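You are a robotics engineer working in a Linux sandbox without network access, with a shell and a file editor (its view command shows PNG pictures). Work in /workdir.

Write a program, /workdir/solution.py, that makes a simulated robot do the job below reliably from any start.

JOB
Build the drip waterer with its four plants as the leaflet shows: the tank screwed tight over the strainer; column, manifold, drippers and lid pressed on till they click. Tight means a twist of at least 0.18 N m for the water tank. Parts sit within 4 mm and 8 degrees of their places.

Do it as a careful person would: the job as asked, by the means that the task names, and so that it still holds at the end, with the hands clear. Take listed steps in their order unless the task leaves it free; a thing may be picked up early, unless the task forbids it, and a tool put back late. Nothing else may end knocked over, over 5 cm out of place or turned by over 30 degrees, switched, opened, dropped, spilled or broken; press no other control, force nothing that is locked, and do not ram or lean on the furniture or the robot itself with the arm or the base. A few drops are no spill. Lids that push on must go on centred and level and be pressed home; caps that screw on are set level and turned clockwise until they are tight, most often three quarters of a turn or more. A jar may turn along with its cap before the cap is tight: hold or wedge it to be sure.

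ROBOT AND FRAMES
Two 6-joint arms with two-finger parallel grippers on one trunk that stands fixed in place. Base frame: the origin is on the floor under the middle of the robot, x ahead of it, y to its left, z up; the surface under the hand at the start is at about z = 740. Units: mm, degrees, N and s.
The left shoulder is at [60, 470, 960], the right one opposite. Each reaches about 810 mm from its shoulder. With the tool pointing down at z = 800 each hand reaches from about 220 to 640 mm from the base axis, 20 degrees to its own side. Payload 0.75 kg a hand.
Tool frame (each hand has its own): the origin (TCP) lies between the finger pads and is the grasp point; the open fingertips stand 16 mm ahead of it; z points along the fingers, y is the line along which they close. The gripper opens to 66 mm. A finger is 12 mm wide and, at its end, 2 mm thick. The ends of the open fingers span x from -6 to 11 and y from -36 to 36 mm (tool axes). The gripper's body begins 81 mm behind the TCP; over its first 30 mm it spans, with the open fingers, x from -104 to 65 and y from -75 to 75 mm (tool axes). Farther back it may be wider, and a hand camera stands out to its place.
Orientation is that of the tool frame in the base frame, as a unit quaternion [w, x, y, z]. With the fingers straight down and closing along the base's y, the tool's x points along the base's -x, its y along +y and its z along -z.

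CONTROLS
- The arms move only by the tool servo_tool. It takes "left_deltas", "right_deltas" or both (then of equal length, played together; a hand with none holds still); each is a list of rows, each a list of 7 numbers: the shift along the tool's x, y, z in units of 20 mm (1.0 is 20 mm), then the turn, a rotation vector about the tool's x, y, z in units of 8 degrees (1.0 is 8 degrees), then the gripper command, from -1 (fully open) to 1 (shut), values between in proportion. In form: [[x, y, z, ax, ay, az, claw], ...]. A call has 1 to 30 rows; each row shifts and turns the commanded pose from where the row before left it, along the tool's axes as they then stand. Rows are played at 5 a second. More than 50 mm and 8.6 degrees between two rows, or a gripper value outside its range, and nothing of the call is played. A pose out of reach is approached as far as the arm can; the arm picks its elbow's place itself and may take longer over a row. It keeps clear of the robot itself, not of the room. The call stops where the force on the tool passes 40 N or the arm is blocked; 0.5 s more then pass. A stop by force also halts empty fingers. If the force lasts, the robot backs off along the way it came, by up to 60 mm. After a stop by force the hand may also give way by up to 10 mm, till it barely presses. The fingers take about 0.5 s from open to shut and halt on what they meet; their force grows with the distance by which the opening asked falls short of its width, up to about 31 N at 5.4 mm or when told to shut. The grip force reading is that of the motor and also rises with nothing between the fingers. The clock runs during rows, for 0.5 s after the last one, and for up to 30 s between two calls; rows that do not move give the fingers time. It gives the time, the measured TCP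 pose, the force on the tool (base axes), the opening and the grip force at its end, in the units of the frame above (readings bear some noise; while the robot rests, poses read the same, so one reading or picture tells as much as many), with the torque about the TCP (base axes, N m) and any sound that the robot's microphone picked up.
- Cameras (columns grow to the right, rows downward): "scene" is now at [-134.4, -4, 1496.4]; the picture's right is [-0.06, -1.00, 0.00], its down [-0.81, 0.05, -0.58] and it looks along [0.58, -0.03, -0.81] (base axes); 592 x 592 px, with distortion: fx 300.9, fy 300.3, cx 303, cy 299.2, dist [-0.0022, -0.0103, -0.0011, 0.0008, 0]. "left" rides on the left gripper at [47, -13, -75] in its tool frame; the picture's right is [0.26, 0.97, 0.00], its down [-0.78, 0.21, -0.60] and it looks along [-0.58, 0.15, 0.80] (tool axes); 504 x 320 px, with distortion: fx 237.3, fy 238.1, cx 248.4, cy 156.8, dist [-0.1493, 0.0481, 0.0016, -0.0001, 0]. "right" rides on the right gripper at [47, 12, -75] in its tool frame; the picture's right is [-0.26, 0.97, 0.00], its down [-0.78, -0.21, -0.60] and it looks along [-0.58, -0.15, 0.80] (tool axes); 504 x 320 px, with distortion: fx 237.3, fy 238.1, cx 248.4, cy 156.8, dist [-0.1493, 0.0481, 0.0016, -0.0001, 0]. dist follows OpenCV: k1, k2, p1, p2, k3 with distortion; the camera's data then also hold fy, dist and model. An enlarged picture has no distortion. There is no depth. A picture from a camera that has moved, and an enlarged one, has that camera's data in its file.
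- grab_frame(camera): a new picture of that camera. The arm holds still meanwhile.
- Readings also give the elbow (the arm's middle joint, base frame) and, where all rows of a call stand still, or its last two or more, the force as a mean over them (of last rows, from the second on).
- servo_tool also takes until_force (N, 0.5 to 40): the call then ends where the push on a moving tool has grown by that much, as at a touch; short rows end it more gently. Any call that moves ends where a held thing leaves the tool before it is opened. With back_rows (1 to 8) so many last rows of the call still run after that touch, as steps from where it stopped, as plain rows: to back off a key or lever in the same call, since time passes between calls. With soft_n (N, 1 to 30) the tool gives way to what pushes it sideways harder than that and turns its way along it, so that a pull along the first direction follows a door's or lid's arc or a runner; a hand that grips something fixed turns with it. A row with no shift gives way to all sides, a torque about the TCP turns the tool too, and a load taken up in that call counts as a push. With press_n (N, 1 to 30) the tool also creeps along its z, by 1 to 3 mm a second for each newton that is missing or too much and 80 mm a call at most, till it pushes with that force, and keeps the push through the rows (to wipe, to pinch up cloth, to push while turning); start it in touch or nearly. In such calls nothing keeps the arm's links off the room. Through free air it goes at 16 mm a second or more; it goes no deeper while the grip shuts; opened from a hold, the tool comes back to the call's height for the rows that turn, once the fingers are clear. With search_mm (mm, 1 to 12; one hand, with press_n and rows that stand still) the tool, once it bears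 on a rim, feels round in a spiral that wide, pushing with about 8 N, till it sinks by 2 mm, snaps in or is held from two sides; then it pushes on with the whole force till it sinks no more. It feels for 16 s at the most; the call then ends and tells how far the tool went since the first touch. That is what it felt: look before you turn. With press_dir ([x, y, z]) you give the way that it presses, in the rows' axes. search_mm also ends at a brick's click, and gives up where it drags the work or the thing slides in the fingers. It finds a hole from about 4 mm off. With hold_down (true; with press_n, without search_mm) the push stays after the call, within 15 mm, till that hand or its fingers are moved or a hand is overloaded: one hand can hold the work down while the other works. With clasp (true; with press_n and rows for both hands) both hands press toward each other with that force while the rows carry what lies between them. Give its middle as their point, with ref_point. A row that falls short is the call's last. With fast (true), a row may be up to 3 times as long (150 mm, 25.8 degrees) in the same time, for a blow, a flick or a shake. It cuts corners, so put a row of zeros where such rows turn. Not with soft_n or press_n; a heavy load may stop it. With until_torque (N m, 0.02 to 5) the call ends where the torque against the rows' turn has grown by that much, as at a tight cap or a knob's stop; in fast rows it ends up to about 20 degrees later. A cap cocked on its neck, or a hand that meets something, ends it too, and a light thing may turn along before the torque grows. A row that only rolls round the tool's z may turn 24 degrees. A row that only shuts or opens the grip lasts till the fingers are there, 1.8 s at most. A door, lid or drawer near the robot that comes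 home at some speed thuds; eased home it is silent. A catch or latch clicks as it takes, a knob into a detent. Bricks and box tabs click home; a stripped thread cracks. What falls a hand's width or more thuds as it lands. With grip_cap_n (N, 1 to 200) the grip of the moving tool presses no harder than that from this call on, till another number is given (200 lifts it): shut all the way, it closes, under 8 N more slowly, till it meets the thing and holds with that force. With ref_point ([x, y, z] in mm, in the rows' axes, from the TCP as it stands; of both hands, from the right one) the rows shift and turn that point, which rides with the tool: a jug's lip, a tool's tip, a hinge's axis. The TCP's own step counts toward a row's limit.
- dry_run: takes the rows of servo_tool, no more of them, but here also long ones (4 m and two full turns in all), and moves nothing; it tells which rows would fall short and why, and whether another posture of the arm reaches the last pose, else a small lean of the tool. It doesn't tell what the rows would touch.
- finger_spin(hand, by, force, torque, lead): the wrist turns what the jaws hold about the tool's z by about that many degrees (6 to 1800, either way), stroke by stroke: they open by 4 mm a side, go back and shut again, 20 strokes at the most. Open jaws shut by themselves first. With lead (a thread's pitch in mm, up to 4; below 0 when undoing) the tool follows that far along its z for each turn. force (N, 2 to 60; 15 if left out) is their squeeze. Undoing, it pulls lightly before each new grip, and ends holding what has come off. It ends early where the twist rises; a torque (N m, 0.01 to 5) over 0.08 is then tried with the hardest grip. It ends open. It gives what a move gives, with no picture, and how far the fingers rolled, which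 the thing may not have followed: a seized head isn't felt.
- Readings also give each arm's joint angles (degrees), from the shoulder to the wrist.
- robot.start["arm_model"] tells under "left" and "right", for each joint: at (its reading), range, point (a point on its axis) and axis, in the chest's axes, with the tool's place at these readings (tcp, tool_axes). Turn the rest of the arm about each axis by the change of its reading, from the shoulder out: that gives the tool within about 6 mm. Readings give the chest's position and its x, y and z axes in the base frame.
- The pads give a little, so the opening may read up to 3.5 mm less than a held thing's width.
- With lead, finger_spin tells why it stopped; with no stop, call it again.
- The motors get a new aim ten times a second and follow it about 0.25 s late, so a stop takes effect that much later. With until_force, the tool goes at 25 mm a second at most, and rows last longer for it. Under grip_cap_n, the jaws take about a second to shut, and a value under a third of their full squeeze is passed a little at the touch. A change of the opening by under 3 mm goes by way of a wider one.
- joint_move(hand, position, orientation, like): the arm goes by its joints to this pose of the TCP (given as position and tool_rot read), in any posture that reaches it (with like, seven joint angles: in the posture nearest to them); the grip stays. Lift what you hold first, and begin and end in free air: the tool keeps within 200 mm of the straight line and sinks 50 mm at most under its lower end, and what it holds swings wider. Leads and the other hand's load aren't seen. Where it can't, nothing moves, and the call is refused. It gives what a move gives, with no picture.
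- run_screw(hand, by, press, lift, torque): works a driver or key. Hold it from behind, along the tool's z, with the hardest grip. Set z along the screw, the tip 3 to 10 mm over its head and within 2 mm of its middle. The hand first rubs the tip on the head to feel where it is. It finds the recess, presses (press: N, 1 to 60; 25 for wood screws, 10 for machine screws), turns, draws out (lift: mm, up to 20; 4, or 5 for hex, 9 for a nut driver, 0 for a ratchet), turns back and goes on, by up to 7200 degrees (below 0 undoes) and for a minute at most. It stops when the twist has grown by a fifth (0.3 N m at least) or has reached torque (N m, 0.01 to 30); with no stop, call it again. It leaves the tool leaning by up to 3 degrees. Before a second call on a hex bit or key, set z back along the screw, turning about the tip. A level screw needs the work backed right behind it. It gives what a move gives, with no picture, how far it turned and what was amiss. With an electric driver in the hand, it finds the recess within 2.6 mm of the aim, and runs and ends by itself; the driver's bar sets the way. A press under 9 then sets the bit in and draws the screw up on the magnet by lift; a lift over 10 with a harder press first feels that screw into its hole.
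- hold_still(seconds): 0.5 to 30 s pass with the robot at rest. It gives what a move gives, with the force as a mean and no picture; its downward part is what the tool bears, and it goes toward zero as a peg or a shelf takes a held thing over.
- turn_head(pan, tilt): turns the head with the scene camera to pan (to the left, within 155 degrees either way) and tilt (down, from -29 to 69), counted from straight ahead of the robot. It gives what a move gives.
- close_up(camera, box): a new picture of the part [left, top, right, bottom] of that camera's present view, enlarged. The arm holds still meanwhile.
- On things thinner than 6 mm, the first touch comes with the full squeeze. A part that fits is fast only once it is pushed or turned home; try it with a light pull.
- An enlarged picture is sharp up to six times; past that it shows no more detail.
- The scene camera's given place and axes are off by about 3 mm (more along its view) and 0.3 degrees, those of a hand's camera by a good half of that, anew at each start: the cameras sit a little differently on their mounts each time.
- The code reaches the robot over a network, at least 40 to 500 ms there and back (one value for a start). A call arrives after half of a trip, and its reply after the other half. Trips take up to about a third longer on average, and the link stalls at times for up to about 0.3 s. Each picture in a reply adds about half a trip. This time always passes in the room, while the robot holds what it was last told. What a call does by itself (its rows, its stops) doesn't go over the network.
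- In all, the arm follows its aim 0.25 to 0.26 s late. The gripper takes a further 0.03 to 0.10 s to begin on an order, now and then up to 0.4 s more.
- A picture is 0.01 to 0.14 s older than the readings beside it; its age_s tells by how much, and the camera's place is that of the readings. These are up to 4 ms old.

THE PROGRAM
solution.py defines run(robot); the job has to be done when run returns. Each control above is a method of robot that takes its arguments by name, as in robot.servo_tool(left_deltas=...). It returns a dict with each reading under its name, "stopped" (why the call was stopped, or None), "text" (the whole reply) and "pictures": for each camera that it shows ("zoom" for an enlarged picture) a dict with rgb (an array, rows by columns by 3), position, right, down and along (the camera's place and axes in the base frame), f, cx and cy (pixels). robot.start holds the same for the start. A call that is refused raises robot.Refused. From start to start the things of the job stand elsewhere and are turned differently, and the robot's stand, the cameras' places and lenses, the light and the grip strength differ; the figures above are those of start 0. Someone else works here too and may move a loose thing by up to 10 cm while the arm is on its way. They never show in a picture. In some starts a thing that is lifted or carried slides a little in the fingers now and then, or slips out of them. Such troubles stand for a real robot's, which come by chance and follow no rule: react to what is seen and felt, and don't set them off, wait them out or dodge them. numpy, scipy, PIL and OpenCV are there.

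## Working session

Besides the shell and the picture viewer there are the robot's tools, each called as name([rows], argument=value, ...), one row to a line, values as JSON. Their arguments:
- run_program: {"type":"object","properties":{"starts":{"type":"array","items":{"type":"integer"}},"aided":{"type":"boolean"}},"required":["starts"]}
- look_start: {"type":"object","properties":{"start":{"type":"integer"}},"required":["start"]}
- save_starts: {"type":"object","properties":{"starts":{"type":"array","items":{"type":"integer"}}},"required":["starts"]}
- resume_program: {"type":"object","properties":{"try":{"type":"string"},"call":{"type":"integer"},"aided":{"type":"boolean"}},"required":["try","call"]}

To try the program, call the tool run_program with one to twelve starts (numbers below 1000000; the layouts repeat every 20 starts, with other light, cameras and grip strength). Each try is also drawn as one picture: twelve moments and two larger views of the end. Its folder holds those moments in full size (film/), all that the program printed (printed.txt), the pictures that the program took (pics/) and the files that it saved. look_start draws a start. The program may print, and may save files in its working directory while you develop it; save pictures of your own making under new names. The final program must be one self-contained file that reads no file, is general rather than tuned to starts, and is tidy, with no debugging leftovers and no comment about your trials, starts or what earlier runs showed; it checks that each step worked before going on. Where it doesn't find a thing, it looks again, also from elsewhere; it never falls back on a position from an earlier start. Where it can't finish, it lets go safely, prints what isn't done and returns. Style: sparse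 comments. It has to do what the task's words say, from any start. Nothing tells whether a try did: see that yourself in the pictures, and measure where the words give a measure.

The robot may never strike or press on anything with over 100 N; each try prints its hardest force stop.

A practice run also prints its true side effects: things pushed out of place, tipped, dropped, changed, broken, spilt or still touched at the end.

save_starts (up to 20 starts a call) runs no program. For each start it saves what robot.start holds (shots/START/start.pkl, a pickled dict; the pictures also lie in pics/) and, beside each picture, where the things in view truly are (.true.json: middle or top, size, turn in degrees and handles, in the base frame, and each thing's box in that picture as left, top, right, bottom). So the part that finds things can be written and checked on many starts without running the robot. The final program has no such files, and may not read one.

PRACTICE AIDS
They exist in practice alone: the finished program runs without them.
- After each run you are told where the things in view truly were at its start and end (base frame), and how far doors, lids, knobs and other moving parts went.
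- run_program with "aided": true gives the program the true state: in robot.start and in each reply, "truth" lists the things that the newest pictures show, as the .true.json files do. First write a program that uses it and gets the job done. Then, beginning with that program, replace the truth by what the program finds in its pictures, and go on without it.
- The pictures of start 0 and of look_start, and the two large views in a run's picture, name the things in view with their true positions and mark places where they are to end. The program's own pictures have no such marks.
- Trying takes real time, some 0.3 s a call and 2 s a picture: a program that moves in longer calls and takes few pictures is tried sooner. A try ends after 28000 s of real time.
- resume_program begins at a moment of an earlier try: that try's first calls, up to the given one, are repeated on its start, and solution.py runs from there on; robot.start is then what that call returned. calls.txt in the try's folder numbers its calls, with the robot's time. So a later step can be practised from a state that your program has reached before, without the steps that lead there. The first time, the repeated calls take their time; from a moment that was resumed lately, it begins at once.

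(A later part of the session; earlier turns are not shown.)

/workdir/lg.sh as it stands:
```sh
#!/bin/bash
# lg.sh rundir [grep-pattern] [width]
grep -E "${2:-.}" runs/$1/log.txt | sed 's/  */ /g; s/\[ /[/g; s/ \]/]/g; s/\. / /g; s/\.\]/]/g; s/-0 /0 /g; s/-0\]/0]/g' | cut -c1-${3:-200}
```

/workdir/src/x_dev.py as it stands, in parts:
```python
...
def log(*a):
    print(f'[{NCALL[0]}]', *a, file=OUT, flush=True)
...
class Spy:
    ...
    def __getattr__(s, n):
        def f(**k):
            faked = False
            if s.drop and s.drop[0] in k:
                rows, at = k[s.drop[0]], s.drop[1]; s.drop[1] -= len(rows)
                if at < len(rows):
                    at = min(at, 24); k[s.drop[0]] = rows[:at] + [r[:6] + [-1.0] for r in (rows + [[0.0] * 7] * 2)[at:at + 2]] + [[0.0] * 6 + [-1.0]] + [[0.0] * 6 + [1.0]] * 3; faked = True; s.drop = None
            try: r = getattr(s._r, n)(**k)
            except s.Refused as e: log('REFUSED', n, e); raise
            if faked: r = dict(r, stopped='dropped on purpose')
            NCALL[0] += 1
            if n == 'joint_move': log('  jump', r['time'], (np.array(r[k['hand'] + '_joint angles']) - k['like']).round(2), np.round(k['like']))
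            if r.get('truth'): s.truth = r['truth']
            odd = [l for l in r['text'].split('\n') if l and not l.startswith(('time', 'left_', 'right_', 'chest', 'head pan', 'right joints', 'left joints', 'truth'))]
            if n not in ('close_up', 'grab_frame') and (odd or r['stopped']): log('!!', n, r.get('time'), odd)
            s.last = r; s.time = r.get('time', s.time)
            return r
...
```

```bash
cd /workdir && sed -i "s/'left joints', 'truth'))/'left joints', 'truth', 'stops so far'))/" src/x_dev.py && cat > seg.sh <<'EOF'
#!/bin/bash
# seg.sh rundir from to [pattern] [width]
awk -F'[][]' -v a=$2 -v b=$3 '$2>=a && $2<=b' runs/$1/log.txt | grep -v "\['stops so far" | grep -E "${4:-.}" | sed 's/  */ /g; s/\[ /[/g; s/ \]/]/g; s/\. / /g; s/\.\]/]/g; s/-0 /0 /g; s/-0\]/0]/g; s/\.0,/,/g; s/\.0\]/]/g' | cut -c1-${5:-200}
EOF
chmod +x seg.sh; ./seg.sh 023_start15 140 268 'EXAMINE|SEEK|confirm|TROUBLE|PLAN|!!' 240
```

```text
[140] confirm pot 0.83/261 [-0.7 -0.2 0][0 0 0]
[146] !! servo_tool 266.2 []
[147] TROUBLE pot: the left arm was stopped: dropped on purpose
[155] confirm pot 0.76/116 [4.4 -2.1 0][0 0 0]
[155] confirm manifold 0.78/462 [-0.1 0 0][0 0 0]
[155] confirm dripper 0.75/33 [-0.2 0 0][0 0 0]
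[155] confirm dripper 0.72/33 [-0.3 0 0][0 0 0]
[155] confirm dripper 0.74/33 [-0.1 0 0][0 0 0]
[155] confirm dripper 0.73/34 [-0.1 0.1 0][0 0 0]
[155] confirm strainer 0.74/66 [0 0.1 0][0 0 0]
[155] confirm tank 0.84/319 [-0.1 0 0][0 0 0]
[155] confirm lid 0.84/136 [-0.1 0 0][0 0 0]
[157] EXAMINE False scene [433 -13 783] pot mid [456.4 -17.6 752.1] tilt 147 dir -5 5.5s
[159] EXAMINE True scene [736 117 772] pot mid [731.5 99.9 768] tilt 123 dir -48 4.0s
[159] SEEK found pot mid [731.5 99.9 768] tilt 123 dir -48 35.8s [('plant', [525, -85, 786]), ('plant', [594, -15, 786]), ('plant', [551, 293, 783]), ('plant', [591, 267, 783]), ('board', [536, 265, 754])]
[162] TROUBLE pot: no hand can take the pot to its place
[168] confirm pot 0.77/116 [4.4 -2.1 0][0 0 0]
[168] confirm manifold 0.80/462 [-0.1 0 0][0 0 0]
[168] confirm dripper 0.78/33 [-0.2 -0.1 0][0 0 0]
[168] confirm dripper 0.71/33 [-0.4 0.1 0][0 0 0]
[168] confirm dripper 0.74/33 [-0.1 -0.1 0][0 0 0]
[168] confirm dripper 0.70/34 [-0.1 0.1 0][0 0 0]
[168] confirm strainer 0.73/66 [0 0.1 0][0 0 0]
[168] confirm tank 0.84/319 [-0.1 0 0][0 0 0]
[168] confirm lid 0.84/136 [-0.1 0 0][0 0 0]
[170] EXAMINE True scene [433 -13 783] pot mid [456.1 -17.3 752.7] tilt 148 dir -10 3.8s
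[170] SEEK found pot mid [456.1 -17.3 752.7] tilt 148 dir -10 34.1s [('plant', [525, -85, 786]), ('plant', [594, -15, 786]), ('plant', [551, 293, 783]), ('plant', [591, 267, 783]), ('board', [536, 265, 754])]
[173] TROUBLE pot: no hand can take the pot to its place
[179] confirm pot 0.76/116 [4.4 -2.1 0][0 0 0]
[179] confirm manifold 0.79/462 [-0.1 0 0][0 0 0]
[179] confirm dripper 0.77/33 [-0.2 0 0][0 0 0]
[179] confirm dripper 0.72/33 [-0.3 0.1 0][0 0 0]
[179] confirm dripper 0.72/33 [-0.1 -0.1 0][0 0 0]
[179] confirm dripper 0.72/34 [-0.1 0.1 0][0 0 0]
[179] confirm strainer 0.74/66 [0 0.1 0][0 0 0]
[179] confirm tank 0.84/319 [-0.1 0 0][0 0 0]
[179] confirm lid 0.84/136 [-0.1 0 0][0 0 0]
[181] EXAMINE False scene [433 -13 783] pot mid [456.1 -11.2 753.9] tilt 134 dir -3 3.8s
[183] EXAMINE False scene [736 92 772] pot mid [730.6 96.5 768.6] tilt 50 dir 164 2.9s
[189] EXAMINE True right [500 38 772] pot mid [522.9 57.7 754.1] tilt 4 dir -42 3.7s
[189] SEEK found pot mid [522.9 57.7 754.1] tilt 4 dir -42 44.0s [('plant', [525, -85, 786]), ('plant', [594, -15, 786]), ('plant', [551, 293, 783]), ('plant', [591, 267, 783]), ('board', [536, 265, 754])]
[192] PLAN pot left w46 c2.0 [523 61 766] head -88 lean 42 q [32 55 68 52 42 -88] cost 1.7 -> [453 -10 798] head -80 lean 45 q [44 47 80 61 27 -86] cost 0.2 3.3s wall 648
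[207] TROUBLE pot: the left arm was stopped: stopped in row 12 (left hand): the force on the tool passed its limit at 40 N (the readings are from after the stop); the commanded pose is now the measured one
[213] confirm pot 0.69/14 [0.2 -2 0][0 0 0]
[213] confirm manifold 0.78/462 [-0.1 0 0][0 0 0]
[213] confirm dripper 0.76/33 [-0.1 -0.1 0][0 0 0]
[213] confirm dripper 0.72/33 [-0.2 0.1 0][0 0 0]
[213] confirm dripper 0.74/33 [-0.1 0 0][0 0 0]
[213] confirm dripper 0.73/34 [-0.3 0.2 0][0 0 0]
[213] confirm strainer 0.76/66 [0 0 0][0 0 0]
[213] confirm tank 0.84/319 [-0.1 0 0][0 0 0]
[213] confirm lid 0.83/136 [-0.1 0 0][0 0 0]
[213] PLAN pot left w46 c0.2 [517 61 771] head -88 lean 44 q [32 54 72 57 41 -94] cost 0.5 -> [447 -13 798] head -22 lean 45 q [60 46 81 -64 26 89] cost 0.2 0.3s wall 705
[216] TROUBLE pot: the left arm was stopped: stopped in row 12 (left hand): the force on the tool passed its limit at 40 N (the readings are from after the stop); the commanded pose is now the measured one
[222] confirm pot 0.59/17 [0.2 -1.9 0][0 0 0]
[222] confirm manifold 0.79/462 [-0.1 0 0][0 0 0]
[222] confirm dripper 0.74/33 [0 -0.2 0][0 0 0]
[222] confirm dripper 0.71/33 [-0.3 0.1 0][0 0 0]
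[222] confirm dripper 0.73/33 [-0.1 -0.1 0][0 0 0]
[222] confirm dripper 0.71/34 [-0.1 0.1 0][0 0 0]
[222] confirm strainer 0.75/66 [0 0.1 0][0 0 0]
[222] confirm tank 0.84/319 [-0.1 0 0][0 0 0]
[222] confirm lid 0.82/136 [-0.1 0 0][0 0 0]
[222] PLAN pot left w46 c0.2 [512 64 773] head -89 lean 43 q [32 53 72 55 42 -91] cost 0.5 -> [447 -10 798] head -81 lean 45 q [44 46 81 62 26 -88] cost 0.2 0.3s wall 739
[225] TROUBLE pot: the left arm was stopped: stopped in row 13 (left hand): the force on the tool passed its limit at 40 N (the readings are from after the stop); the commanded pose is now the measured one
[229] TROUBLE pot: the left arm was stopped: stopped in row 4 (left hand): the force on the tool passed its limit at 40 N (the readings are from after the stop); the commanded pose is now the measured one
[231] TROUBLE Stopped the left arm was stopped: stopped in row 4 (left hand): the held thing left the tool; the commanded pose is now the measured one
[232] PLAN pot left w46 c0.7 [583 274 794] head -50 lean 60 q [10 42 105 114 37 -144] cost 0.3 -> [507 64 797] head -21 lean 60 q [52 45 96 -123 28 143] cost 0.4 2.4s wall 782
[239] TROUBLE pot: the pot is not between the fingers
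[245] confirm manifold 0.80/462 [-0.1 0 0][0 0 0]
[245] confirm dripper 0.75/33 [-0.2 0 0][0 0 0]
[245] confirm dripper 0.68/33 [-0.3 0.1 0][0 0 0]
[245] confirm dripper 0.74/33 [-0.1 0 0][0 0 0]
[245] confirm dripper 0.71/34 [-0.1 0.1 0][0 0 0]
[245] confirm strainer 0.76/66 [0 0.1 0][0 0 0]
[245] confirm tank 0.84/319 [-0.1 0 0][0 0 0]
[245] confirm lid 0.83/136 [-0.1 0 0][0 0 0]
[245] TROUBLE pot: the pot was not found
[250] confirm manifold 0.80/462 [0 0 0][0 0 0]
[250] confirm dripper 0.75/33 [-0.1 -0.2 0][0 0 0]
[250] confirm dripper 0.74/33 [-0.2 0.1 0][0 0 0]
[250] confirm dripper 0.74/33 [-0.2 0.1 0][0 0 0]
[250] confirm dripper 0.73/34 [-0.3 0.3 0][0 0 0]
[250] confirm strainer 0.75/66 [0 0.1 0][0 0 0]
[250] confirm tank 0.85/319 [-0.1 0 0][0 0 0]
[250] confirm lid 0.82/136 [-0.1 0 0][0 0 0]
[250] TROUBLE pot: the pot was not found
[265] confirm manifold 0.78/462 [-0.1 0 0][0 0 0]
[265] confirm dripper 0.77/33 [-0.2 -0.1 0][0 0 0]
[265] confirm dripper 0.72/33 [-0.3 0.1 0][0 0 0]
[265] confirm dripper 0.74/33 [-0.1 0.1 0][0 0 0]
[265] confirm dripper 0.72/34 [-0.1 0.1 0][0 0 0]
[265] confirm strainer 0.75/66 [0 0.1 0][0 0 0]
[265] confirm tank 0.84/319 [-0.1 0 0][0 0 0]
[265] confirm lid 0.85/136 [-0.1 0 0][0 0 0]
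[267] EXAMINE True scene [553 295 783] pot mid [552.6 293.8 783.7] tilt 0 dir -162 3.8s
[267] SEEK found pot mid [552.6 293.8 783.7] tilt 0 dir -162 29.5s [('plant', [517, -69, 786]), ('plant', [573, 11, 786]), ('plant', [553, 293, 783]), ('plant', [591, 267, 783]), ('board', [536, 265, 754])]
```

```bash
cd /workdir && cat sub.py; grep -H -i 'slipped\|left the tool' runs/02[0-3]*/log.txt | grep TROUBLE | cut -c1-160; for n in 11 13 14 16; do echo "== $n"; ./lg.sh 023_start$n 'ASIDE|SEEK|TROUBLE|Stopp' 150 | grep -v 'on purpose' | sed 's/\[(.*//; s/ q \[.*//'; done
```

```text
def sub(path, old, new, count=1):
    s=open(path).read(); assert old in s, (path, old); open(path,'w').write(s.replace(old,new,count))
def between(path, a, b, new):
    s=open(path).read(); i=s.index(a); j=s.index(b,i) if b else len(s); open(path,'w').write(s[:i]+new+s[j:])
runs/023_start13/log.txt:[133] TROUBLE pot: the right arm was stopped: stopped in row 19 (left hand): the held thing left the tool; the commanded pose is now th
runs/023_start15/log.txt:[231] TROUBLE Stopped the left arm was stopped: stopped in row 4 (left hand): the held thing left the tool; the commanded pose is now t
== 11
[125] TROUBLE pot: the pot or a part beside it is not where it was
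[135] SEEK found pot mid [443.4 322.3 783.2] tilt 0 dir -118 27.7s 
[391] SEEK found dripper mid [417.2 -281.7 772] tilt 3 dir 18 4.4s 
[754] SEEK LOST lid mid [522.7 98.4 857.4] tilt 105 dir 67 6.7s 
[757] TROUBLE lid: the lid was not found
[782] SEEK LOST lid mid [519.7 98.3 858.9] tilt 119 dir 76 8.7s 
[785] TROUBLE lid: the lid was not found
[810] SEEK LOST lid mid [519.3 99.9 856.8] tilt 91 dir 62 8.8s 
[813] TROUBLE lid: the lid was not found
[838] SEEK LOST lid mid [523.7 98.1 862.4] tilt 121 dir 73 8.7s 
[841] TROUBLE lid: the lid was not found
[866] SEEK LOST lid mid [523.1 100.7 860.9] tilt 137 dir 88 9.0s 
[869] TROUBLE lid: the lid was not found
[894] SEEK LOST lid mid [523.4 102.8 855.3] tilt 76 dir 57 8.9s 
[897] TROUBLE lid: the lid was not found
[899] TROUBLE Stopped the lid could not be fitted
== 13
[133] TROUBLE pot: the right arm was stopped: stopped in row 19 (left hand): the held thing left the tool; the commanded pose is now the measured one
[144] SEEK found pot mid [777.5 33.2 765.5] tilt 73 dir 149 26.3s 
[147] TROUBLE pot: no hand can take the pot to its place
[157] SEEK found pot mid [591.6 -17.3 786.5] tilt 0 dir -12 39.4s 
[225] TROUBLE pot: the pot or a part beside it is not where it was
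[235] SEEK found pot mid [513.7 233.5 783.8] tilt 0 dir -157 28.9s 
[338] SEEK found dripper mid [622.8 -77.1 735.3] tilt 11 dir -131 13.2s 
[341] TROUBLE dripper: no hand can take the dripper to its place
[356] SEEK found dripper mid [630.6 -68.5 747.3] tilt 91 dir -133 9.4s 
[359] TROUBLE dripper: no hand can take the dripper to its place
[374] SEEK found dripper mid [631.2 -68.5 746.9] tilt 92 dir -131 9.9s 
[377] TROUBLE dripper: no hand can take the dripper to its place
[392] SEEK found dripper mid [630.6 -68.5 747.2] tilt 91 dir -133 11.8s 
[395] TROUBLE dripper: no hand can take the dripper to its place
[410] SEEK found dripper mid [631.2 -68.5 746.8] tilt 92 dir -132 12.8s 
[413] TROUBLE dripper: no hand can take the dripper to its place
[428] SEEK found dripper mid [629.7 -68.8 747.6] tilt 90 dir -134 12.6s 
[431] TROUBLE dripper: no hand can take the dripper to its place
[433] TROUBLE Stopped the dripper could not be fitted
[608] SEEK found tank mid [437.7 -140.5 766.3] tilt 90 dir -141 9.4s 
[613] SEEK found lid mid [471.6 -257 762.2] tilt 1 dir -169 2.7s 
[874] SEEK found lid mid [489.8 -164.3 753.1] tilt 1 dir -141 3.2s 
== 14
[157] SEEK found pot mid [590.6 334.4 783] tilt 0 dir -175 31.7s 
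[286] SEEK found dripper mid [544.4 -255.5 756.7] tilt 91 dir -180 4.7s 
[333] TROUBLE dripper: the dripper is not home
[382] SEEK found dripper mid [596.1 -297.2 756.9] tilt 90 dir 72 5.4s 
[385] ASIDE dripper right w14.4 c0.3 [597 -281 769] head 20 lean 25
[570] SEEK found tank mid [600.8 -139.4 766.3] tilt 90 dir -12 11.2s 
[573] ASIDE tank right w53 c4.3 [608 -141 769] head 21 lean 18
[860] SEEK found lid mid [465.7 -185.7 762.3] tilt 1 dir -129 3.4s 
== 16
[135] SEEK LOST pot mid [637.2 -347 792.3] tilt 76 dir -67 107.7s 
[138] TROUBLE pot: the pot was not found
[149] SEEK found pot mid [452 -24.1 753] tilt 11 dir 55 30.3s 
[155] TROUBLE pot: the pot or a part beside it is not where it was
[167] SEEK found pot mid [452.5 -24.2 751.9] tilt 12 dir 60 32.5s 
[173] TROUBLE pot: the pot or a part beside it is not where it was
[185] SEEK found pot mid [453.6 -21.5 753.5] tilt 150 dir 4 28.1s 
[188] TROUBLE pot: no hand can take the pot to its place
[199] SEEK found pot mid [453.1 -24 752.9] tilt 9 dir 72 32.9s 
[205] TROUBLE pot: the pot or a part beside it is not where it was
[217] SEEK found pot mid [453.2 -24.1 752.8] tilt 10 dir 74 31.0s 
[223] TROUBLE pot: the pot or a part beside it is not where it was
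[226] TROUBLE Stopped the pot could not be fitted
[284] SEEK found pot mid [451.1 -24.4 752.6] tilt 11 dir 53 40.0s 
[291] TROUBLE pot: the pot or a part beside it is not where it was
[316] SEEK found pot mid [790.4 -75.7 753.8] tilt 100 dir -74 61.6s 
[319] TROUBLE pot: no hand can take the pot to its place
[330] SEEK found pot mid [452.4 -24.5 752.8] tilt 9 dir 77 29.8s 
[337] TROUBLE pot: the pot or a part beside it is not where it was
[350] SEEK found pot mid [451.2 -24.4 752.6] tilt 11 dir 54 34.0s 
[357] TROUBLE pot: the pot or a part beside it is not where it was
[370] SEEK found pot mid [452.3 -24.5 753.5] tilt 9 dir 76 29.4s 
[377] TROUBLE pot: the pot or a part beside it is not where it was
[426] SEEK LOST pot mid [648 -342.2 792.7] tilt 76 dir -67 102.6s 
[429] TROUBLE pot: the pot was not found
[431] TROUBLE Stopped the pot could not be fitted
[521] SEEK found dripper mid [419.8 -345.7 757.9] tilt 93 dir 58 5.2s 
[553] TROUBLE dripper: the dripper did not go in
[584] TROUBLE dripper: the dripper did not go in
[585] ASIDE dripper right w14.4 c0.3 [591 -28 909] head 68 lean 60
[645] TROUBLE dripper: the dripper is not home
[675] TROUBLE dripper: the dripper does not sit straight
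[732] TROUBLE dripper: the dripper does not sit straight
[787] TROUBLE dripper: the dripper did not go in
[812] TROUBLE dripper: the dripper did not go in
[836] TROUBLE dripper: the dripper did not go in
[859] TROUBLE dripper: the dripper did not go in
[879] TROUBLE dripper: the dripper did not go in
[902] TROUBLE dripper: the dripper did not go in
[922] TROUBLE dripper: the dripper did not go in
[924] TROUBLE Stopped the dripper could not be fitted
[965] TROUBLE dripper: the dripper does not sit straight
[987] TROUBLE dripper: the dripper does not sit straight
[1295] SEEK LOST lid mid [521.8 -27.8 978] tilt 1 dir 84 2.8s 
[1298] TROUBLE lid: the lid was not found
[1320] SEEK LOST lid mid [521.8 -27.8 978] tilt 1 dir 84 2.8s 
[1323] TROUBLE lid: the lid was not found
[1345] SEEK LOST lid mid [521.8 -27.8 978] tilt 1 dir 84 3.6s 
[1348] TROUBLE lid: the lid was not found
[1370] SEEK LOST lid mid [521.8 -27.8 978] tilt 1 dir 84 3.5s 
[1373] TROUBLE lid: the lid was not found
[1395] SEEK LOST lid mid [521.8 -27.8 978] tilt 1 dir 84 3.4s 
[1398] TROUBLE lid: the lid was not found
[1420] SEEK LOST lid mid [521.8 -27.8 978] tilt 1 dir 84 3.7s 
[1423] TROUBLE lid: the lid was not found
[1425] TROUBLE Stopped the lid could not be fitted
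```

```bash
cd /workdir && ./seg.sh 023_start13 112 160 'mv|press|INSP|LOWER|TROUBLE|PLAN|!!|SEEK|EXAM|CHECK' 200; sed -n 128,135p runs/023_start13/calls.txt | cut -c1-200
```

```text
[112] INSPECT pot [0.5 -0.1 0.6][0.1 -0.2 0] inhand crown [0 0 0][0 0 0] t 201.7
[113] CHECKPOINT pot
[113] PLAN pot left w46 c3.6 [480 271 794] head -70 lean 60 q [6 38 115 95 53 -146] cost 0.6 -> [589 -13 797] head -65 lean 60 q [35 65 51 73 29 -88] cost 3.0 2.9s wall 243
[115] mv l 32 [462.3 315 859.8] err [-1.2 -0.4 1.1][0 0.4 -0.2] q [-1 25 120 83 57 -137] F [2 0 -1] gap 59.5
[116] mv r 7 [457.7 -105.9 867.7] err [-2 -2.6 -2.3][-0.2 0.3 -0.4] q [43 27 96 -5 25 3] F [-3 -5 0] gap 65.9
[119] mv l 12 [475.4 270.9 797.8] err [-4.1 0.4 -2.2][-0.1 0.5 0] q [6 37 116 95 53 -146] F [-1 0 0] gap 59.5
[120] mv l 3 [478.4 270.5 793.1] err [-1.1 0 -0.9][-0.1 0.3 0] q [6 38 115 95 53 -146] F [-2 0 0] gap 59.5
[122] mv l 1 [478 270.9 792.8] err [-1.2 0.1 -0.1][0 0.3 0] q [6 38 115 95 53 -146] F [-1 0 2] gap 59.5
[123] mv l 1 [478 270.7 792.5] err [-1.3 0 -0.2][-0.1 0.4 0] q [6 38 115 95 53 -146] F [-1 0 -1] gap 59.5
[124] mv l 1 [479.4 270.5 796.4] err [0.1 -0.3 2.6][-0.1 -0.2 0.1] q [6 37 115 95 53 -146] F [1 1 -2] gap 59.5
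[125] mv l 1 [478.4 271.3 793.2] err [-1 0.6 -1][0 0.4 0] q [6 38 115 95 53 -145] F [-7 0 2] gap 59.5
[126] mv l 1 [477.4 271 791.9] err [-2 0.2 -1.3][0 0.4 -0.1] q [6 38 115 94 53 -145] F [-3 1 2] gap 59.5
[128] mv l 13 [475.7 270.8 819.4] err [-2.8 0.3 -2.9][0.1 0.8 -0.2] q [6 33 116 91 53 -139] F [4 1 -6] gap 44.6
[129] !! servo_tool 245.7 []
[130] mv l 22 [588.9 -15.5 831] err [-0.4 -2.4 4][-0.2 0.3 0.1] q [36 62 52 67 29 -81] F [-6 3 1] gap 18.6
[130] TROUBLE pot: the left arm was stopped: dropped on purpose
[131] CHECKPOINT trouble
[132] !! servo_tool 252.0 ['stopped in row 19 (left hand): the held thing left the tool; the commanded pose is now the measured one']
[133] mv r 19 [350.6 -438 1004.2] err [10.6 32 -5.8][0 -3 6] q [7 -12 114 -2 76 -2] F [-8 -1 -7] gap 65.9
[133] TROUBLE pot: the right arm was stopped: stopped in row 19 (left hand): the held thing left the tool; the commanded pose is now the measured one
[134] CHECKPOINT trouble
[136] mv l 30 [340.1 471.6 1009.7] err [0.1 1.6 -0.3][0.6 0.9 0.3] q [0 -12 113 -2 81 1] F [4 1 -1] gap 0.0
[138] mv r 2 [339.9 -469.7 1011.5] err [-0.1 0.3 1.5][0 0 0.1] q [1 -12 113 -1 81 -2] F [-6 2 -8] gap 65.9
[143] mv l 22 [581.8 126.8 856.6] err [0.7 1.6 0.6][0.2 0.1 0.4] q [34 41 73 -6 32 8] F [-2 2 0] gap 65.5
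[144] EXAMINE True scene [769 38 772] pot mid [777.5 33.2 765.5] tilt 73 dir 149 3.3s
[144] SEEK found pot mid [777.5 33.2 765.5] tilt 73 dir 149 26.3s [('plant', [525, -84, 786]), ('plant', [594, -13, 786]), ('plant', [585, 348, 783]), ('plant', [584, 268, 783]), ('board', [534, 268, 
[145] mv l 20 [338.9 469.6 1008.3] err [-1.1 -0.3 -1.7][-0.3 0 -0.3] q [0 -13 114 -1 80 0] F [0 -2 -3] gap 65.5
[147] TROUBLE pot: no hand can take the pot to its place
[148] CHECKPOINT trouble
[154] mv l 22 [581.7 127 855.5] err [0.6 1.8 -0.5][0 -0.1 0.1] q [34 41 74 -5 32 7] F [-3 2 0] gap 65.5
[155] EXAMINE False scene [769 38 772] pot mid [778.5 32.3 765.3] tilt 73 dir 145 3.9s
[156] mv l 17 [552 39.2 797.2] err [0.4 1.8 -1][0.1 0.1 0.2] q [41 53 63 -3 30 4] F [-14 13 0] gap 65.5
[157] EXAMINE True scene [619 -17 772] pot mid [591.6 -17.3 786.5] tilt 0 dir -12 5.7s
[157] SEEK found pot mid [591.6 -17.3 786.5] tilt 0 dir -12 39.4s [('plant', [525, -84, 786]), ('plant', [594, -13, 786]), ('plant', [585, 348, 783]), ('plant', [584, 268, 783]), ('board', [534, 268, 
[158] mv l 26 [341.8 468.3 1009.5] err [1.8 -1.7 -0.5][-0.1 -0.1 -0.4] q [0 -12 113 -1 80 1] F [3 -1 -1] gap 65.5
[160] PLAN pot left w46 c5.6 [589 -12 797] head -65 lean 60 q [35 65 51 73 29 -88] cost 2.6 -> [589 -13 797] head -65 lean 60 q [35 66 51 73 29 -88] cost 3.0 0.7s wall 483
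128 238.6 s servo_tool
129 245.7 s servo_tool
130 246.5 s joint_move
131 247.6 s hold_still
132 252.0 s servo_tool
133 252.8 s joint_move
134 254.0 s hold_still
135 260.7 s servo_tool
```

```bash
cd /workdir && ./seg.sh 023_start16 521 675 'press|INSP|LOWER|TROUBLE|PLAN|ASIDE|!!|CHECK' 190 | sed 's/crown.*//'
```

```text
[524] PLAN dripper right w14.4 c3.6 [433 -324 763] head -121 lean 38 q [30 51 76 -16 88 -22] cost 2.5 -> [587 -25 882] head 30 lean 55 q [43 47 66 -40 16 48] cost 1.2 0.3s wall 2120
[541] INSPECT dripper [-0.1 1 42.2][-0.9 2.6 1.2] inhand [0.9 0.2 -0.5][-0.4 2.4 0.6] 
[546] INSPECT dripper [-0.8 -0.1 29.6][-0.5 1 -0.2] inhand [1.2 0.3 -0.7][-0.5 3.4 0.7] 
[549] press 0.0 z 895.9 err [-0.6 0.7 0.6] [0.2 0.1 0.2] F [-1 0 4] -0.37 gap 14.6
[550] press 0 z 895.4 err [-0.2 1 3.5] [0.2 -0.1 0.3] F [-6 -7 7] 0.26 gap 14.6
[551] press 2.5 z 895.1 err [0.2 1 3.7] [0.1 -0.3 0.3] F [-11 -12 8] 0.23 gap 14.6
[552] press 5.0 z 894.9 err [0.3 1.1 3.8] [0 -0.5 0.5] F [-10 -12 12] 0.06 gap 14.6
[553] TROUBLE dripper: the dripper did not go in
[554] CHECKPOINT trouble
[559] PLAN dripper right w14.4 c1.1 [586 -25 907] head 29 lean 59 q [44 44 69 -55 15 63] cost 1.5 -> [589 -30 882] head 68 lean 58 q [31 52 60 66 35 -83] cost 1.1 0.2s wall 2192
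[565] INSPECT dripper [-0.5 0.5 44.6][-0.4 0.2 0] inhand [0.4 0.1 -0.4][0 0.5 -0.1] 
[573] INSPECT dripper [0.2 -1.6 26][-0.3 0.9 -0.3] inhand [0.5 0.4 -0.5][-0.3 0.5 0.5] 
[578] INSPECT dripper [-0.3 -0.4 30.2][-0.1 0.2 -0.3] inhand [0.6 0.5 -0.8][-0.4 0.6 0.7] 
[579] press 0.0 z 897.4 err [0.4 -0.5 0.1] [-0.1 0 -0.1] F [-11 -5 4] -0.14 gap 14.6
[580] press 0 z 896.3 err [0.7 -0.2 2.9] [0.1 -0.2 0] F [-6 -3 6] 0.31 gap 14.6
[581] press 0.0 z 896.3 err [0.8 0.1 4] [0.3 -0.2 0] F [4 2 6] 0.36 gap 14.6
[582] press 2.5 z 895.9 err [1.1 0.2 3.6] [0.3 -0.1 -0.2] F [-14 -9 7] 0.22 gap 14.6
[583] press 5.0 z 896.3 err [1.2 0.6 4.4] [0.4 -0.3 0] F [-6 -5 10] 0.36 gap 14.6
[584] TROUBLE dripper: the dripper did not go in
[585] CHECKPOINT trouble
[585] ASIDE dripper right w14.4 c0.3 [591 -28 909] head 68 lean 60 q [31 50 59 64 36 -81] cost 1.0 -> [351 35 755] head 92 lean 31 q [54 49 79 38 32 114] cost 0.3
[600] PLAN dripper right w14.4 c1.2 [350 44 760] head 90 lean 40 q [53 49 83 60 28 -86] cost 0.2 -> [580 -27 874] head 19 lean 50 q [46 50 60 -43 31 -121] cost 1.0 1.9s wall 2278
[615] INSPECT dripper [-2.4 0.6 40.9][-0.6 1.8 0.1] inhand [-0.8 -0.3 0][-0.1 -1.6 -0.1] 
[618] INSPECT dripper [1 1.9 27.9][0.9 -0.5 -0.2] inhand [-1.2 -1.3 2.1][0.2 -0.7 0.3] 
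[622] INSPECT dripper [-1.2 -0.5 29.8][-0.7 0.4 0.3] inhand [-1.2 -1 1.9][0 -1 0] 
[625] press 0.0 z 900.0 err [0.2 -0.5 0.6] [0.1 0 -0.2] F [-5 -6 3] 0.0 gap 14.6
[626] press 0 z 896.0 err [0.3 -0.2 0] [0 0 -0.1] F [-4 -3 4] -0.3 gap 14.6
[627] press 0 z 892.3 err [-0.2 0.4 0.3] [0.2 -0.3 0.1] F [5 4 6] -0.29 gap 14.6
[628] press 0 z 889.1 err [-0.3 0.9 0.8] [0.1 0.1 0] F [-6 -4 4] -0.12 gap 14.6
[629] press 0 z 888.6 err [0.1 1.2 3.4] [0.3 -0.1 0] F [-1 1 8] -0.32 gap 14.6
[630] press 2.5 z 876.4 err [-1 -0.4 -8.2] [-0.4 0.8 -0.1] F [-14 -17 2] 0.34 gap 14.6
[631] press 0 z 871.9 err [0.1 0.9 -0.6] [0.1 0.2 0.2] F [3 4 6] -0.32 gap 14.6
[632] press 0 z 871.6 err [-0.1 0.7 0.6] [0.3 0.1 0] F [10 12 -4] -0.04 gap 14.6
[633] press 2.5 z 870.7 err [-0.4 0.7 0.1] [-0.1 -0.1 0.2] F [-4 -4 8] 0.0 gap 14.6
[634] press 5.0 z 870.4 err [-0.2 0.7 0.8] [0.2 0.1 0.1] F [-16 -16 11] 0.09 gap 14.6
[635] press 7.5 z 870.3 err [0 0.8 0.9] [0.3 0.1 0] F [-3 -4 15] -0.09 gap 14.6
[636] press 10.0 z 870.3 err [0 0.9 1] [0.1 -0.2 0] F [-1 -3 15] 0.27 gap 14.6
[637] press 12.5 z 870.4 err [-0.1 0.6 1.1] [0.1 -0.1 0.1] F [14 17 12] -0.27 gap 14.6
[638] press 15.0 z 870.3 err [-0.1 0.7 0.9] [0.1 0 0.2] F [-7 -6 20] 0.28 gap 14.6
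[639] press 17.5 z 870.2 err [-0.1 0.7 0.9] [0.1 0 0.1] F [6 6 24] -0.22 gap 14.6
[639] LOWER dripper [-0.1 0.8 -2.4][0.1 0 0.1] inhand [-1.2 -1 1.9][0 -1 0] 
[645] INSPECT dripper [-1.5 -0.2 0.4][-1.1 2.8 0] inhand 
[645] TROUBLE dripper: the dripper is not home
[646] CHECKPOINT trouble
[654] PLAN dripper right w14.4 c1.3 [587 -27 883] head 49 lean 50 q [37 48 62 26 23 -30] cost 0.6 -> [589 -27 883] head 49 lean 50 q [37 48 62 26 23 -30] cost 0.7 1.3s wall 2374
[668] press 0.0 z 872.0 err [-0.1 -0.3 1.6] [-0.2 0 0] F [22 14 -2] 0.2 gap 14.3
[669] !! servo_tool 2142.7 ['heard: snap']
[669] press 2.5 z 870.8 err [-0.5 -0.4 0.4] [-0.2 0 0.1] F [-1 -1 10] 0.11 gap 14.3
[669] LOWER dripper [-0.6 -0.5 0.4][-0.2 0 0.1] inhand [0 0 0][0 0 0] 
[675] INSPECT dripper [-3.4 -0.2 0.5][-0.2 5 0] inhand 
[675] TROUBLE dripper: the dripper does not sit straight
```

```bash
cd /workdir && ./seg.sh 023_start16 676 1010 'INSP|LOWER|TROUBLE|PLAN|ASIDE|!!' 170 | sed 's/crown.*//; s/ q \[[^]]*\]//g'; echo; ./seg.sh 023_start14 286 360 'INSP|LOWER|TROUBLE|PLAN|ASIDE|!!' 170 | sed 's/crown.*//; s/ q \[[^]]*\]//g'; ./seg.sh 023_start16 770 790 FIT 300
```

```text
[683] PLAN dripper right w14.4 c1.2 [585 -27 883] head 49 lean 50 cost 0.6 -> [589 -27 883] head 49 lean 50 cost 0.7 1.0s wa
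[692] LOWER dripper [-2 -2.1 0.8][-1.7 1.3 -0.1] inhand [0 0 0][0 0 0] 
[698] INSPECT dripper [-2.9 0 0.4][-0.5 4.2 0] inhand 
[699] PLAN dripper right w14.4 c1.7 [381 -351 797] head -40 lean 50 cost 1.0 -> [520 45 883] head 39 lean 50 cost 0.7 3.5s
[713] INSPECT dripper [-1.3 -1.3 46][-0.6 0.2 -0.1] inhand [0.7 -0.1 -1.5][0.2 0.5 -0.2] 
[716] INSPECT dripper [1.1 0.1 31.8][0.3 0.1 -0.4] inhand [0.9 0 -1.9][0.1 0.5 -0.2] 
[726] !! servo_tool 2254.0 ['heard: snap']
[726] LOWER dripper [-0.1 -0.1 1.1][0 -0.1 0] inhand [0.9 0 -1.9][0.1 0.5 -0.2] 
[732] INSPECT dripper [-3.3 -2.5 1.8][-2.1 2.5 0] inhand 
[732] TROUBLE dripper: the dripper does not sit straight
[740] PLAN dripper left w14.4 c0.2 [518 48 885] head -41 lean 40 cost 0.1 -> [521 51 883] head -41 lean 40 cost 0.1 2.6s wall 25
[749] LOWER dripper [0.6 2.7 1][0.5 -0.1 0.2] inhand [0 0 0][0 0 0] 
[755] INSPECT dripper [-0.3 -0.4 0.5][0.6 -0.5 0] inhand 
[756] PLAN dripper right w14.4 c0.6 [387 -304 798] head -30 lean 35 cost 0.4 -> [519 -93 884] head 39 lean 35 cost 0.2 3.8s w
[772] INSPECT dripper [-4.9 -0.8 44.2][-1.3 3.2 0.2] inhand [2.2 0.7 -2.6][-0.9 3 0.6] 
[778] INSPECT dripper [-0.5 -1.1 29.6][-0.8 0.1 -0.3] inhand [2.7 0.7 -3.3][-0.7 3.4 0.5] 
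[787] TROUBLE dripper: the dripper did not go in
[793] PLAN dripper right w14.4 c0.1 [521 -92 910] head 38 lean 39 cost 0.2 -> [521 -92 883] head 38 lean 38 cost 0.1 0.1s wall 26
[799] INSPECT dripper [-0.4 -1.5 42.6][-0.4 0.4 0.3] inhand [0.3 0 -0.4][0 0.3 0] 
[807] INSPECT dripper [-0.3 0.5 29.4][-0.3 -0.3 0.2] inhand [0.2 -0.3 -0.4][0.3 0.2 -0.3] 
[812] TROUBLE dripper: the dripper did not go in
[818] PLAN dripper right w14.4 c0.1 [522 -91 910] head 39 lean 39 cost 0.1 -> [521 -92 882] head 38 lean 39 cost 0.1 0.1s wall 265
[824] INSPECT dripper [0 0.1 43.8][0.1 0.2 0.1] inhand [0 0.1 0][-0.2 0.1 0.2] 
[830] INSPECT dripper [0.1 0.6 31.7][0.5 -0.3 0.2] inhand [-0.2 -0.1 0.1][0 -0.3 0] 
[836] TROUBLE dripper: the dripper did not go in
[842] PLAN dripper right w14.4 c0.1 [522 -90 910] head 38 lean 39 cost 0.2 -> [521 -92 882] head 38 lean 38 cost 0.1 0.1s wall 269
[848] INSPECT dripper [-1.2 1.4 43.6][-0.1 0.2 0.4] inhand [0.1 0 0][0.1 0.2 -0.1] 
[852] INSPECT dripper [-0.4 -0.6 30.2][0 0.4 -0.1] inhand [0.2 0 -0.2][0 0.4 0] 
[859] TROUBLE dripper: the dripper did not go in
[865] PLAN dripper right w14.4 c0.1 [522 -91 910] head 39 lean 39 cost 0.1 -> [521 -92 882] head 38 lean 39 cost 0.1 0.1s wall 274
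[871] INSPECT dripper [0.7 0.2 44.3][0.4 0.3 0.2] inhand [0.2 0.3 -0.3][-0.4 0 0.4] 
[874] INSPECT dripper [0.1 0.1 29.6][-0.3 0 -0.1] inhand [0.1 0.1 -0.2][-0.1 0 0.1] 
[879] TROUBLE dripper: the dripper did not go in
[885] PLAN dripper right w14.4 c0.1 [522 -90 910] head 38 lean 40 cost 0.1 -> [521 -92 882] head 38 lean 39 cost 0.1 0.1s wall 278
[891] INSPECT dripper [-1.5 -0.6 44.2][-0.6 0.3 -0.5] inhand [0.5 -0.1 -0.4][0.4 0.8 -0.4] 
[897] INSPECT dripper [0.5 0 29.7][0.6 0.3 -0.4] inhand [0.4 -0.1 -0.4][0.1 0.6 -0.1] 
[902] TROUBLE dripper: the dripper did not go in
[908] PLAN dripper right w14.4 c0.1 [523 -90 910] head 39 lean 40 cost 0.1 -> [521 -92 882] head 38 lean 39 cost 0.1 0.1s wall 283
[914] INSPECT dripper [-0.1 0.4 43.3][0.6 0 0] inhand [-0.3 0.1 0.4][-0.2 -0.1 0.2] 
[917] INSPECT dripper [0.5 0 30.4][0.1 -0.4 -0.2] inhand [-0.3 0 0.4][0 -0.2 0] 
[922] TROUBLE dripper: the dripper did not go in
[924] TROUBLE Stopped the dripper could not be fitted
[925] PLAN dripper right w14.4 c0.6 [391 -258 798] head 80 lean 40 cost 0.4 -> [450 -22 883] head 39 lean 40 cost 0.1 3.8s
[926] !! servo_tool 2623.5 ['heard: thud']
[942] INSPECT dripper [0.8 -0.6 45.4][-0.2 0.2 -0.2] inhand [1.8 0.1 0.4][-0.1 0.6 0.1] 
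[948] INSPECT dripper [-1.1 0 31.7][0.4 1.2 -0.3] inhand [2.3 0.4 -0.6][-0.7 1.1 0.6] 
[959] !! servo_tool 2680.6 ['heard: snap']
[959] LOWER dripper [0.5 -0.2 0.3][0 -0.1 -0.2] inhand [2.3 0.4 -0.6][-0.7 1.1 0.6] 
[965] INSPECT dripper [-3.3 -2 1.8][-1.9 3 0] inhand 
[965] TROUBLE dripper: the dripper does not sit straight
[973] PLAN dripper left w14.4 c0.2 [447 -20 885] head -51 lean 40 cost 0.1 -> [450 -18 883] head -51 lean 40 cost 0.1 3.7s wall 
[981] LOWER dripper [0.2 1.7 2.1][0.2 -0.5 -0.7] inhand [0 0 0][0 0 0] 
[987] INSPECT dripper [-2.9 -1 0.9][-0.9 3.8 0] inhand 
[987] TROUBLE dripper: the dripper does not sit straight
[995] PLAN dripper left w14.4 c0.2 [447 -19 884] head -51 lean 40 cost 0.1 -> [450 -18 883] head -51 lean 40 cost 0.1 5.1s wall 
[1003] LOWER dripper [0.7 0.9 0.8][0.2 -0.3 -0.3] inhand [0 0 0][0 0 0] 
[1009] INSPECT dripper [-0.6 -1.7 0.5][-1.3 1.4 0] inhand 
[1010] PLAN strainer right w11.4 c0.8 [378 -458 801] head 60 lean 40 cost 0.5 -> [519 -24 898] head 39 lean 40 cost 0.3 4.

[289] PLAN dripper right w14.4 c2.1 [528 -256 769] head 0 lean 41 cost 1.1 -> [582 -24 874] head 20 lean 50 cost 1.0 2.1
[304] INSPECT dripper [2 1.5 43.3][2.4 -1.1 1] inhand [1.9 -1.5 0.6][1.2 1.9 1.4] 
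[310] INSPECT dripper [0.5 0.2 29.2][1.1 0.1 -0.4] inhand [1.6 -1.9 0.8][1.6 1.8 1.8] 
[327] LOWER dripper [0.7 0.3 0][0.6 0 -0.5] inhand [1.6 -1.9 0.8][1.6 1.8 1.8] 
[333] INSPECT dripper [-1.3 0.4 1.3][0.4 2.5 0] inhand 
[333] TROUBLE dripper: the dripper is not home
[342] PLAN dripper right w14.4 c1.6 [588 -23 884] head 29 lean 50 cost 0.8 -> [589 -23 883] head 29 lean 50 cost 0.8 1.0s wa
[354] !! servo_tool 666.2 ['heard: snap']
[354] LOWER dripper [-0.8 0.2 0.5][-0.1 0.2 0.1] inhand [0 0 0][0 0 0] 
[360] INSPECT dripper [-1.2 0.9 0.3][1.3 2.6 0] inhand 
[772] FIT475 0.7s right:0.70 left:0.00 scene:0.71 | base[0 0.2 0][0 0 0.1](0.64/25,0.00/0,0.76/761) crown[0 -0.2 0][0 0 0] left hand[0 0 0][0 0 0] right hand[0 0.2 -0.4][-0.1 0 0]
[778] FIT476 0.3s right:0.71 left:0.00 | base[-0.3 0 0][0 0 0](0.81/36,0.00/0) crown[0.2 -0.1 0][0 0 0.1] left hand[0 0 0][0 0 0] right hand[0.2 0.1 -0.1][0 0 0]
```

```bash
cd /workdir && ./seg.sh 023_start16 645 800 'FIT' 330 | grep -E 'left:' | cut -c1-60; ./seg.sh 023_start16 755 772 'mv' 200; python -c "
import cv2,numpy as np
a=[cv2.imread(f'runs/023_start16/fit{n}.jpg') for n in (475,)]
cv2.imwrite('v/a.png',np.concatenate(a,0))"
```

```text
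[645] FIT449 0.8s right:0.67 left:0.00 scene:0.72 | base[-0.
[675] FIT455 0.6s right:0.82 left:0.00 scene:0.75 | base[0.1
[698] FIT461 0.7s right:0.82 left:0.00 scene:0.75 | base[0 -
[713] FIT464 0.7s right:0.75 left:0.00 scene:0.74 | base[0 0
[716] FIT465 0.3s right:0.74 left:0.00 | base[-0.1 -0.2 0][0
[732] FIT466 0.7s right:0.71 left:0.00 scene:0.75 | base[0.1
[744] FIT470 0.4s left:0.00 scene:0.67 | dripper[1.7 1.8 0.1
[747] FIT471 0.1s left:0.00 | dripper[0 0 0][0 0 0](0.00/0) 
[755] FIT472 0.7s left:0.00 right:0.68 scene:0.72 | base[-0.
[772] FIT475 0.7s right:0.70 left:0.00 scene:0.71 | base[0 0
[778] FIT476 0.3s right:0.71 left:0.00 | base[-0.3 0 0][0 0 
[799] FIT480 0.6s right:0.72 left:0.00 scene:0.71 | base[0 -
[757] mv r 19 [358.8 -288.8 839.5] err [-0.6 -0.5 -0.6][-0.1 0.2 0.3] q [50 13 128 -51 45 119] F [0 1 -1] gap 28.6
[758] mv l 6 [391.4 25.6 948.9] err [0.5 0 0.7][0.1 0.2 0.1] q [54 21 89 -3 38 5] F [1 0 -4] gap 65.9
[761] mv r 7 [385.3 -303.7 803.9] err [-1.3 0.5 -0.4][0.1 0.1 0.2] q [44 20 127 -59 39 125] F [-1 0 0] gap 28.6
[762] mv r 3 [386.8 -304.7 798.9] err [0.2 -0.6 0.6][0.3 0 -0.2] q [44 21 127 -60 38 126] F [-2 -3 2] gap 28.6
[764] mv r 1 [386.1 -305.5 799.4] err [0.1 -1 0.5][-0.1 -0.1 -0.4] q [44 21 127 -60 39 126] F [0 -2 -2] gap 28.6
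[765] mv r 1 [385 -305.9 797.1] err [-0.9 -1.5 -1.4][-0.3 0.2 -0.1] q [44 22 127 -60 39 126] F [-2 -3 0] gap 28.6
[766] mv r 1 [386.1 -304.8 799.4] err [0.3 -0.3 1.1][0.1 -0.2 -0.2] q [44 21 127 -61 39 127] F [1 0 -5] gap 28.6
[768] mv r 13 [385.3 -306.6 828.7] err [-0.4 -1.7 -0.7][-0.4 0 -0.4] q [44 16 126 -55 42 119] F [0 -1 -5] gap 14.6
[769] mv r 21 [517.6 -92.2 927.4] err [-1.8 0.5 -0.3][-0.2 0.1 0.2] q [39 30 79 1 37 0] F [-6 -3 -2] gap 14.6
```

View /workdir/v/a.png

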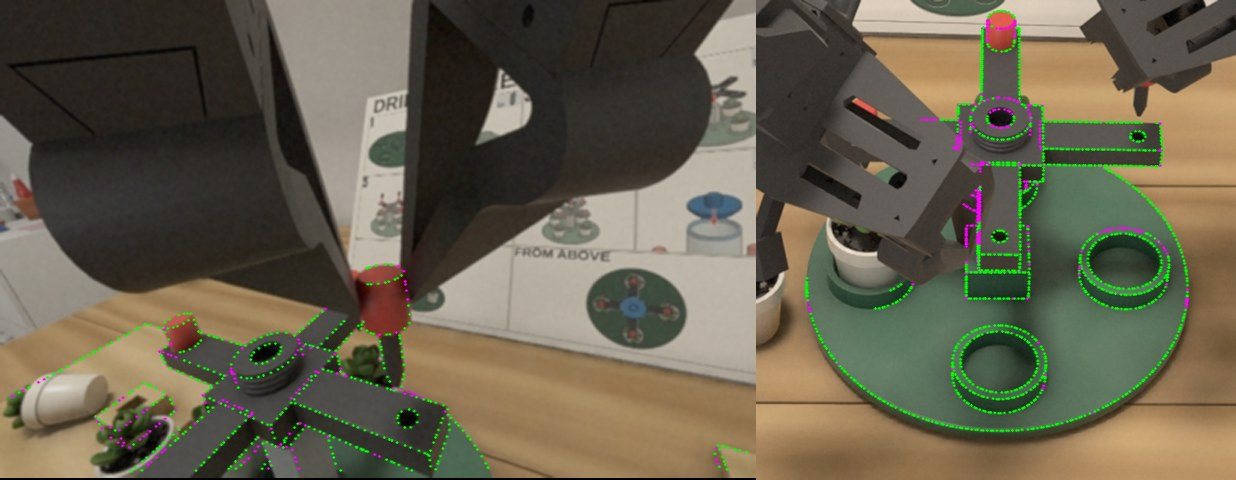

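```bash
cd /workdir && for r in runs/02[23]_*; do echo $r $(grep -c -E 'FIT.*(left|right):0.00' $r/log.txt) $(grep -m1 -E 'FIT.*(left|right):0.00' $r/log.txt | cut -c1-60); done; ./seg.sh 023_start16 0 60 'FIT' 200
```

```text
runs/022_start10 0
runs/022_start9 0
runs/023_start11 67 [746] FIT122 0.1s left:0.02 right:0.00 | lid[ 0.3 -0.9 0. ]
runs/023_start13 5 [331] FIT95 0.1s scene:0.00 left:0.00 | dripper[0. 0. 0.][0.
runs/023_start14 0
runs/023_start15 255 [565] FIT202 0.1s left:0.00 left:0.06 | dripper[ 0. -0.1 0
runs/023_start16 306 [17] FIT2 0.1s left:0.00 | left hand[0. 0. 0.][0. 0. 0.]
runs/023_start17 0
[10] FIT1 0.3s scene:0.86 scene:0.89 scene:0.80 | board[2.8 -0.7 0][0 0 0.2](0.87/457,0.77/204,0.00/0) board[3.5 -1 0][0 0 0](0.00/0,0.71/48,0.86/926) base[3.7 -0.6 0][0 0 0](0.00/0,0.93/811,0.00/0) s
[17] FIT2 0.1s left:0.00 | left hand[0 0 0][0 0 0]
[19] FIT3 0.1s left:0.00 | left hand[0 0 0][0 0 0]
[21] FIT4 0.0s left:0.00 | left hand[0 0 0][0 0 0]
[29] FIT5 0.2s right:0.82 | right hand[-2 -3.8 -0.2][-0.5 -1.1 0.5]
[31] FIT6 0.2s right:0.80 | right hand[1 -2.1 -0.1][0 -0.2 -0.1]
[33] FIT7 0.2s right:0.83 | right hand[-0.6 -0.3 0.1][-0.1 -0.2 -0.1]
[39] FIT8 0.2s left:0.00 scene:0.63 | column[0.1 -0.3 0][0 0 -0.8](0.00/0,0.43/80) left hand[0 0 0][0 0 0]
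[42] FIT9 0.0s left:0.00 | column[0 0 0][0 0 0](0.00/0) left hand[0 0 0][0 0 0]
[49] FIT10 0.6s left:0.00 right:0.82 scene:0.75 | column[0.2 -4.1 -0.3][1.9 0.2 -4.1](0.00/0,0.67/194,0.59/232) base[0.1 0 0][0 0 0](0.00/0,0.88/685,0.78/925) left hand[-0.3 2 -0.4][-0.2 0.9 -2.8] rig
[53] FIT11 0.3s left:0.00 right:0.83 | column[0.1 -1.4 0.3][0.8 -0.4 -1.7](0.00/0,0.69/189) base[-0.3 0.3 0][0 0 0.1](0.00/0,0.88/664) left hand[-0.2 2.8 -0.9][0.1 -0.3 -2.8] right hand[-0.2 0.2 -0.3]
[57] FIT12 0.3s left:0.00 right:0.84 | column[0.3 -0.2 0][0.2 -0.1 -0.5](0.00/0,0.70/188) base[-0.1 0 0][0 0 0](0.00/0,0.88/668) left hand[-0.4 2.6 -0.9][0.3 -0.8 -2.6] right hand[-0.1 0.2 -0.1][0 0 0
```

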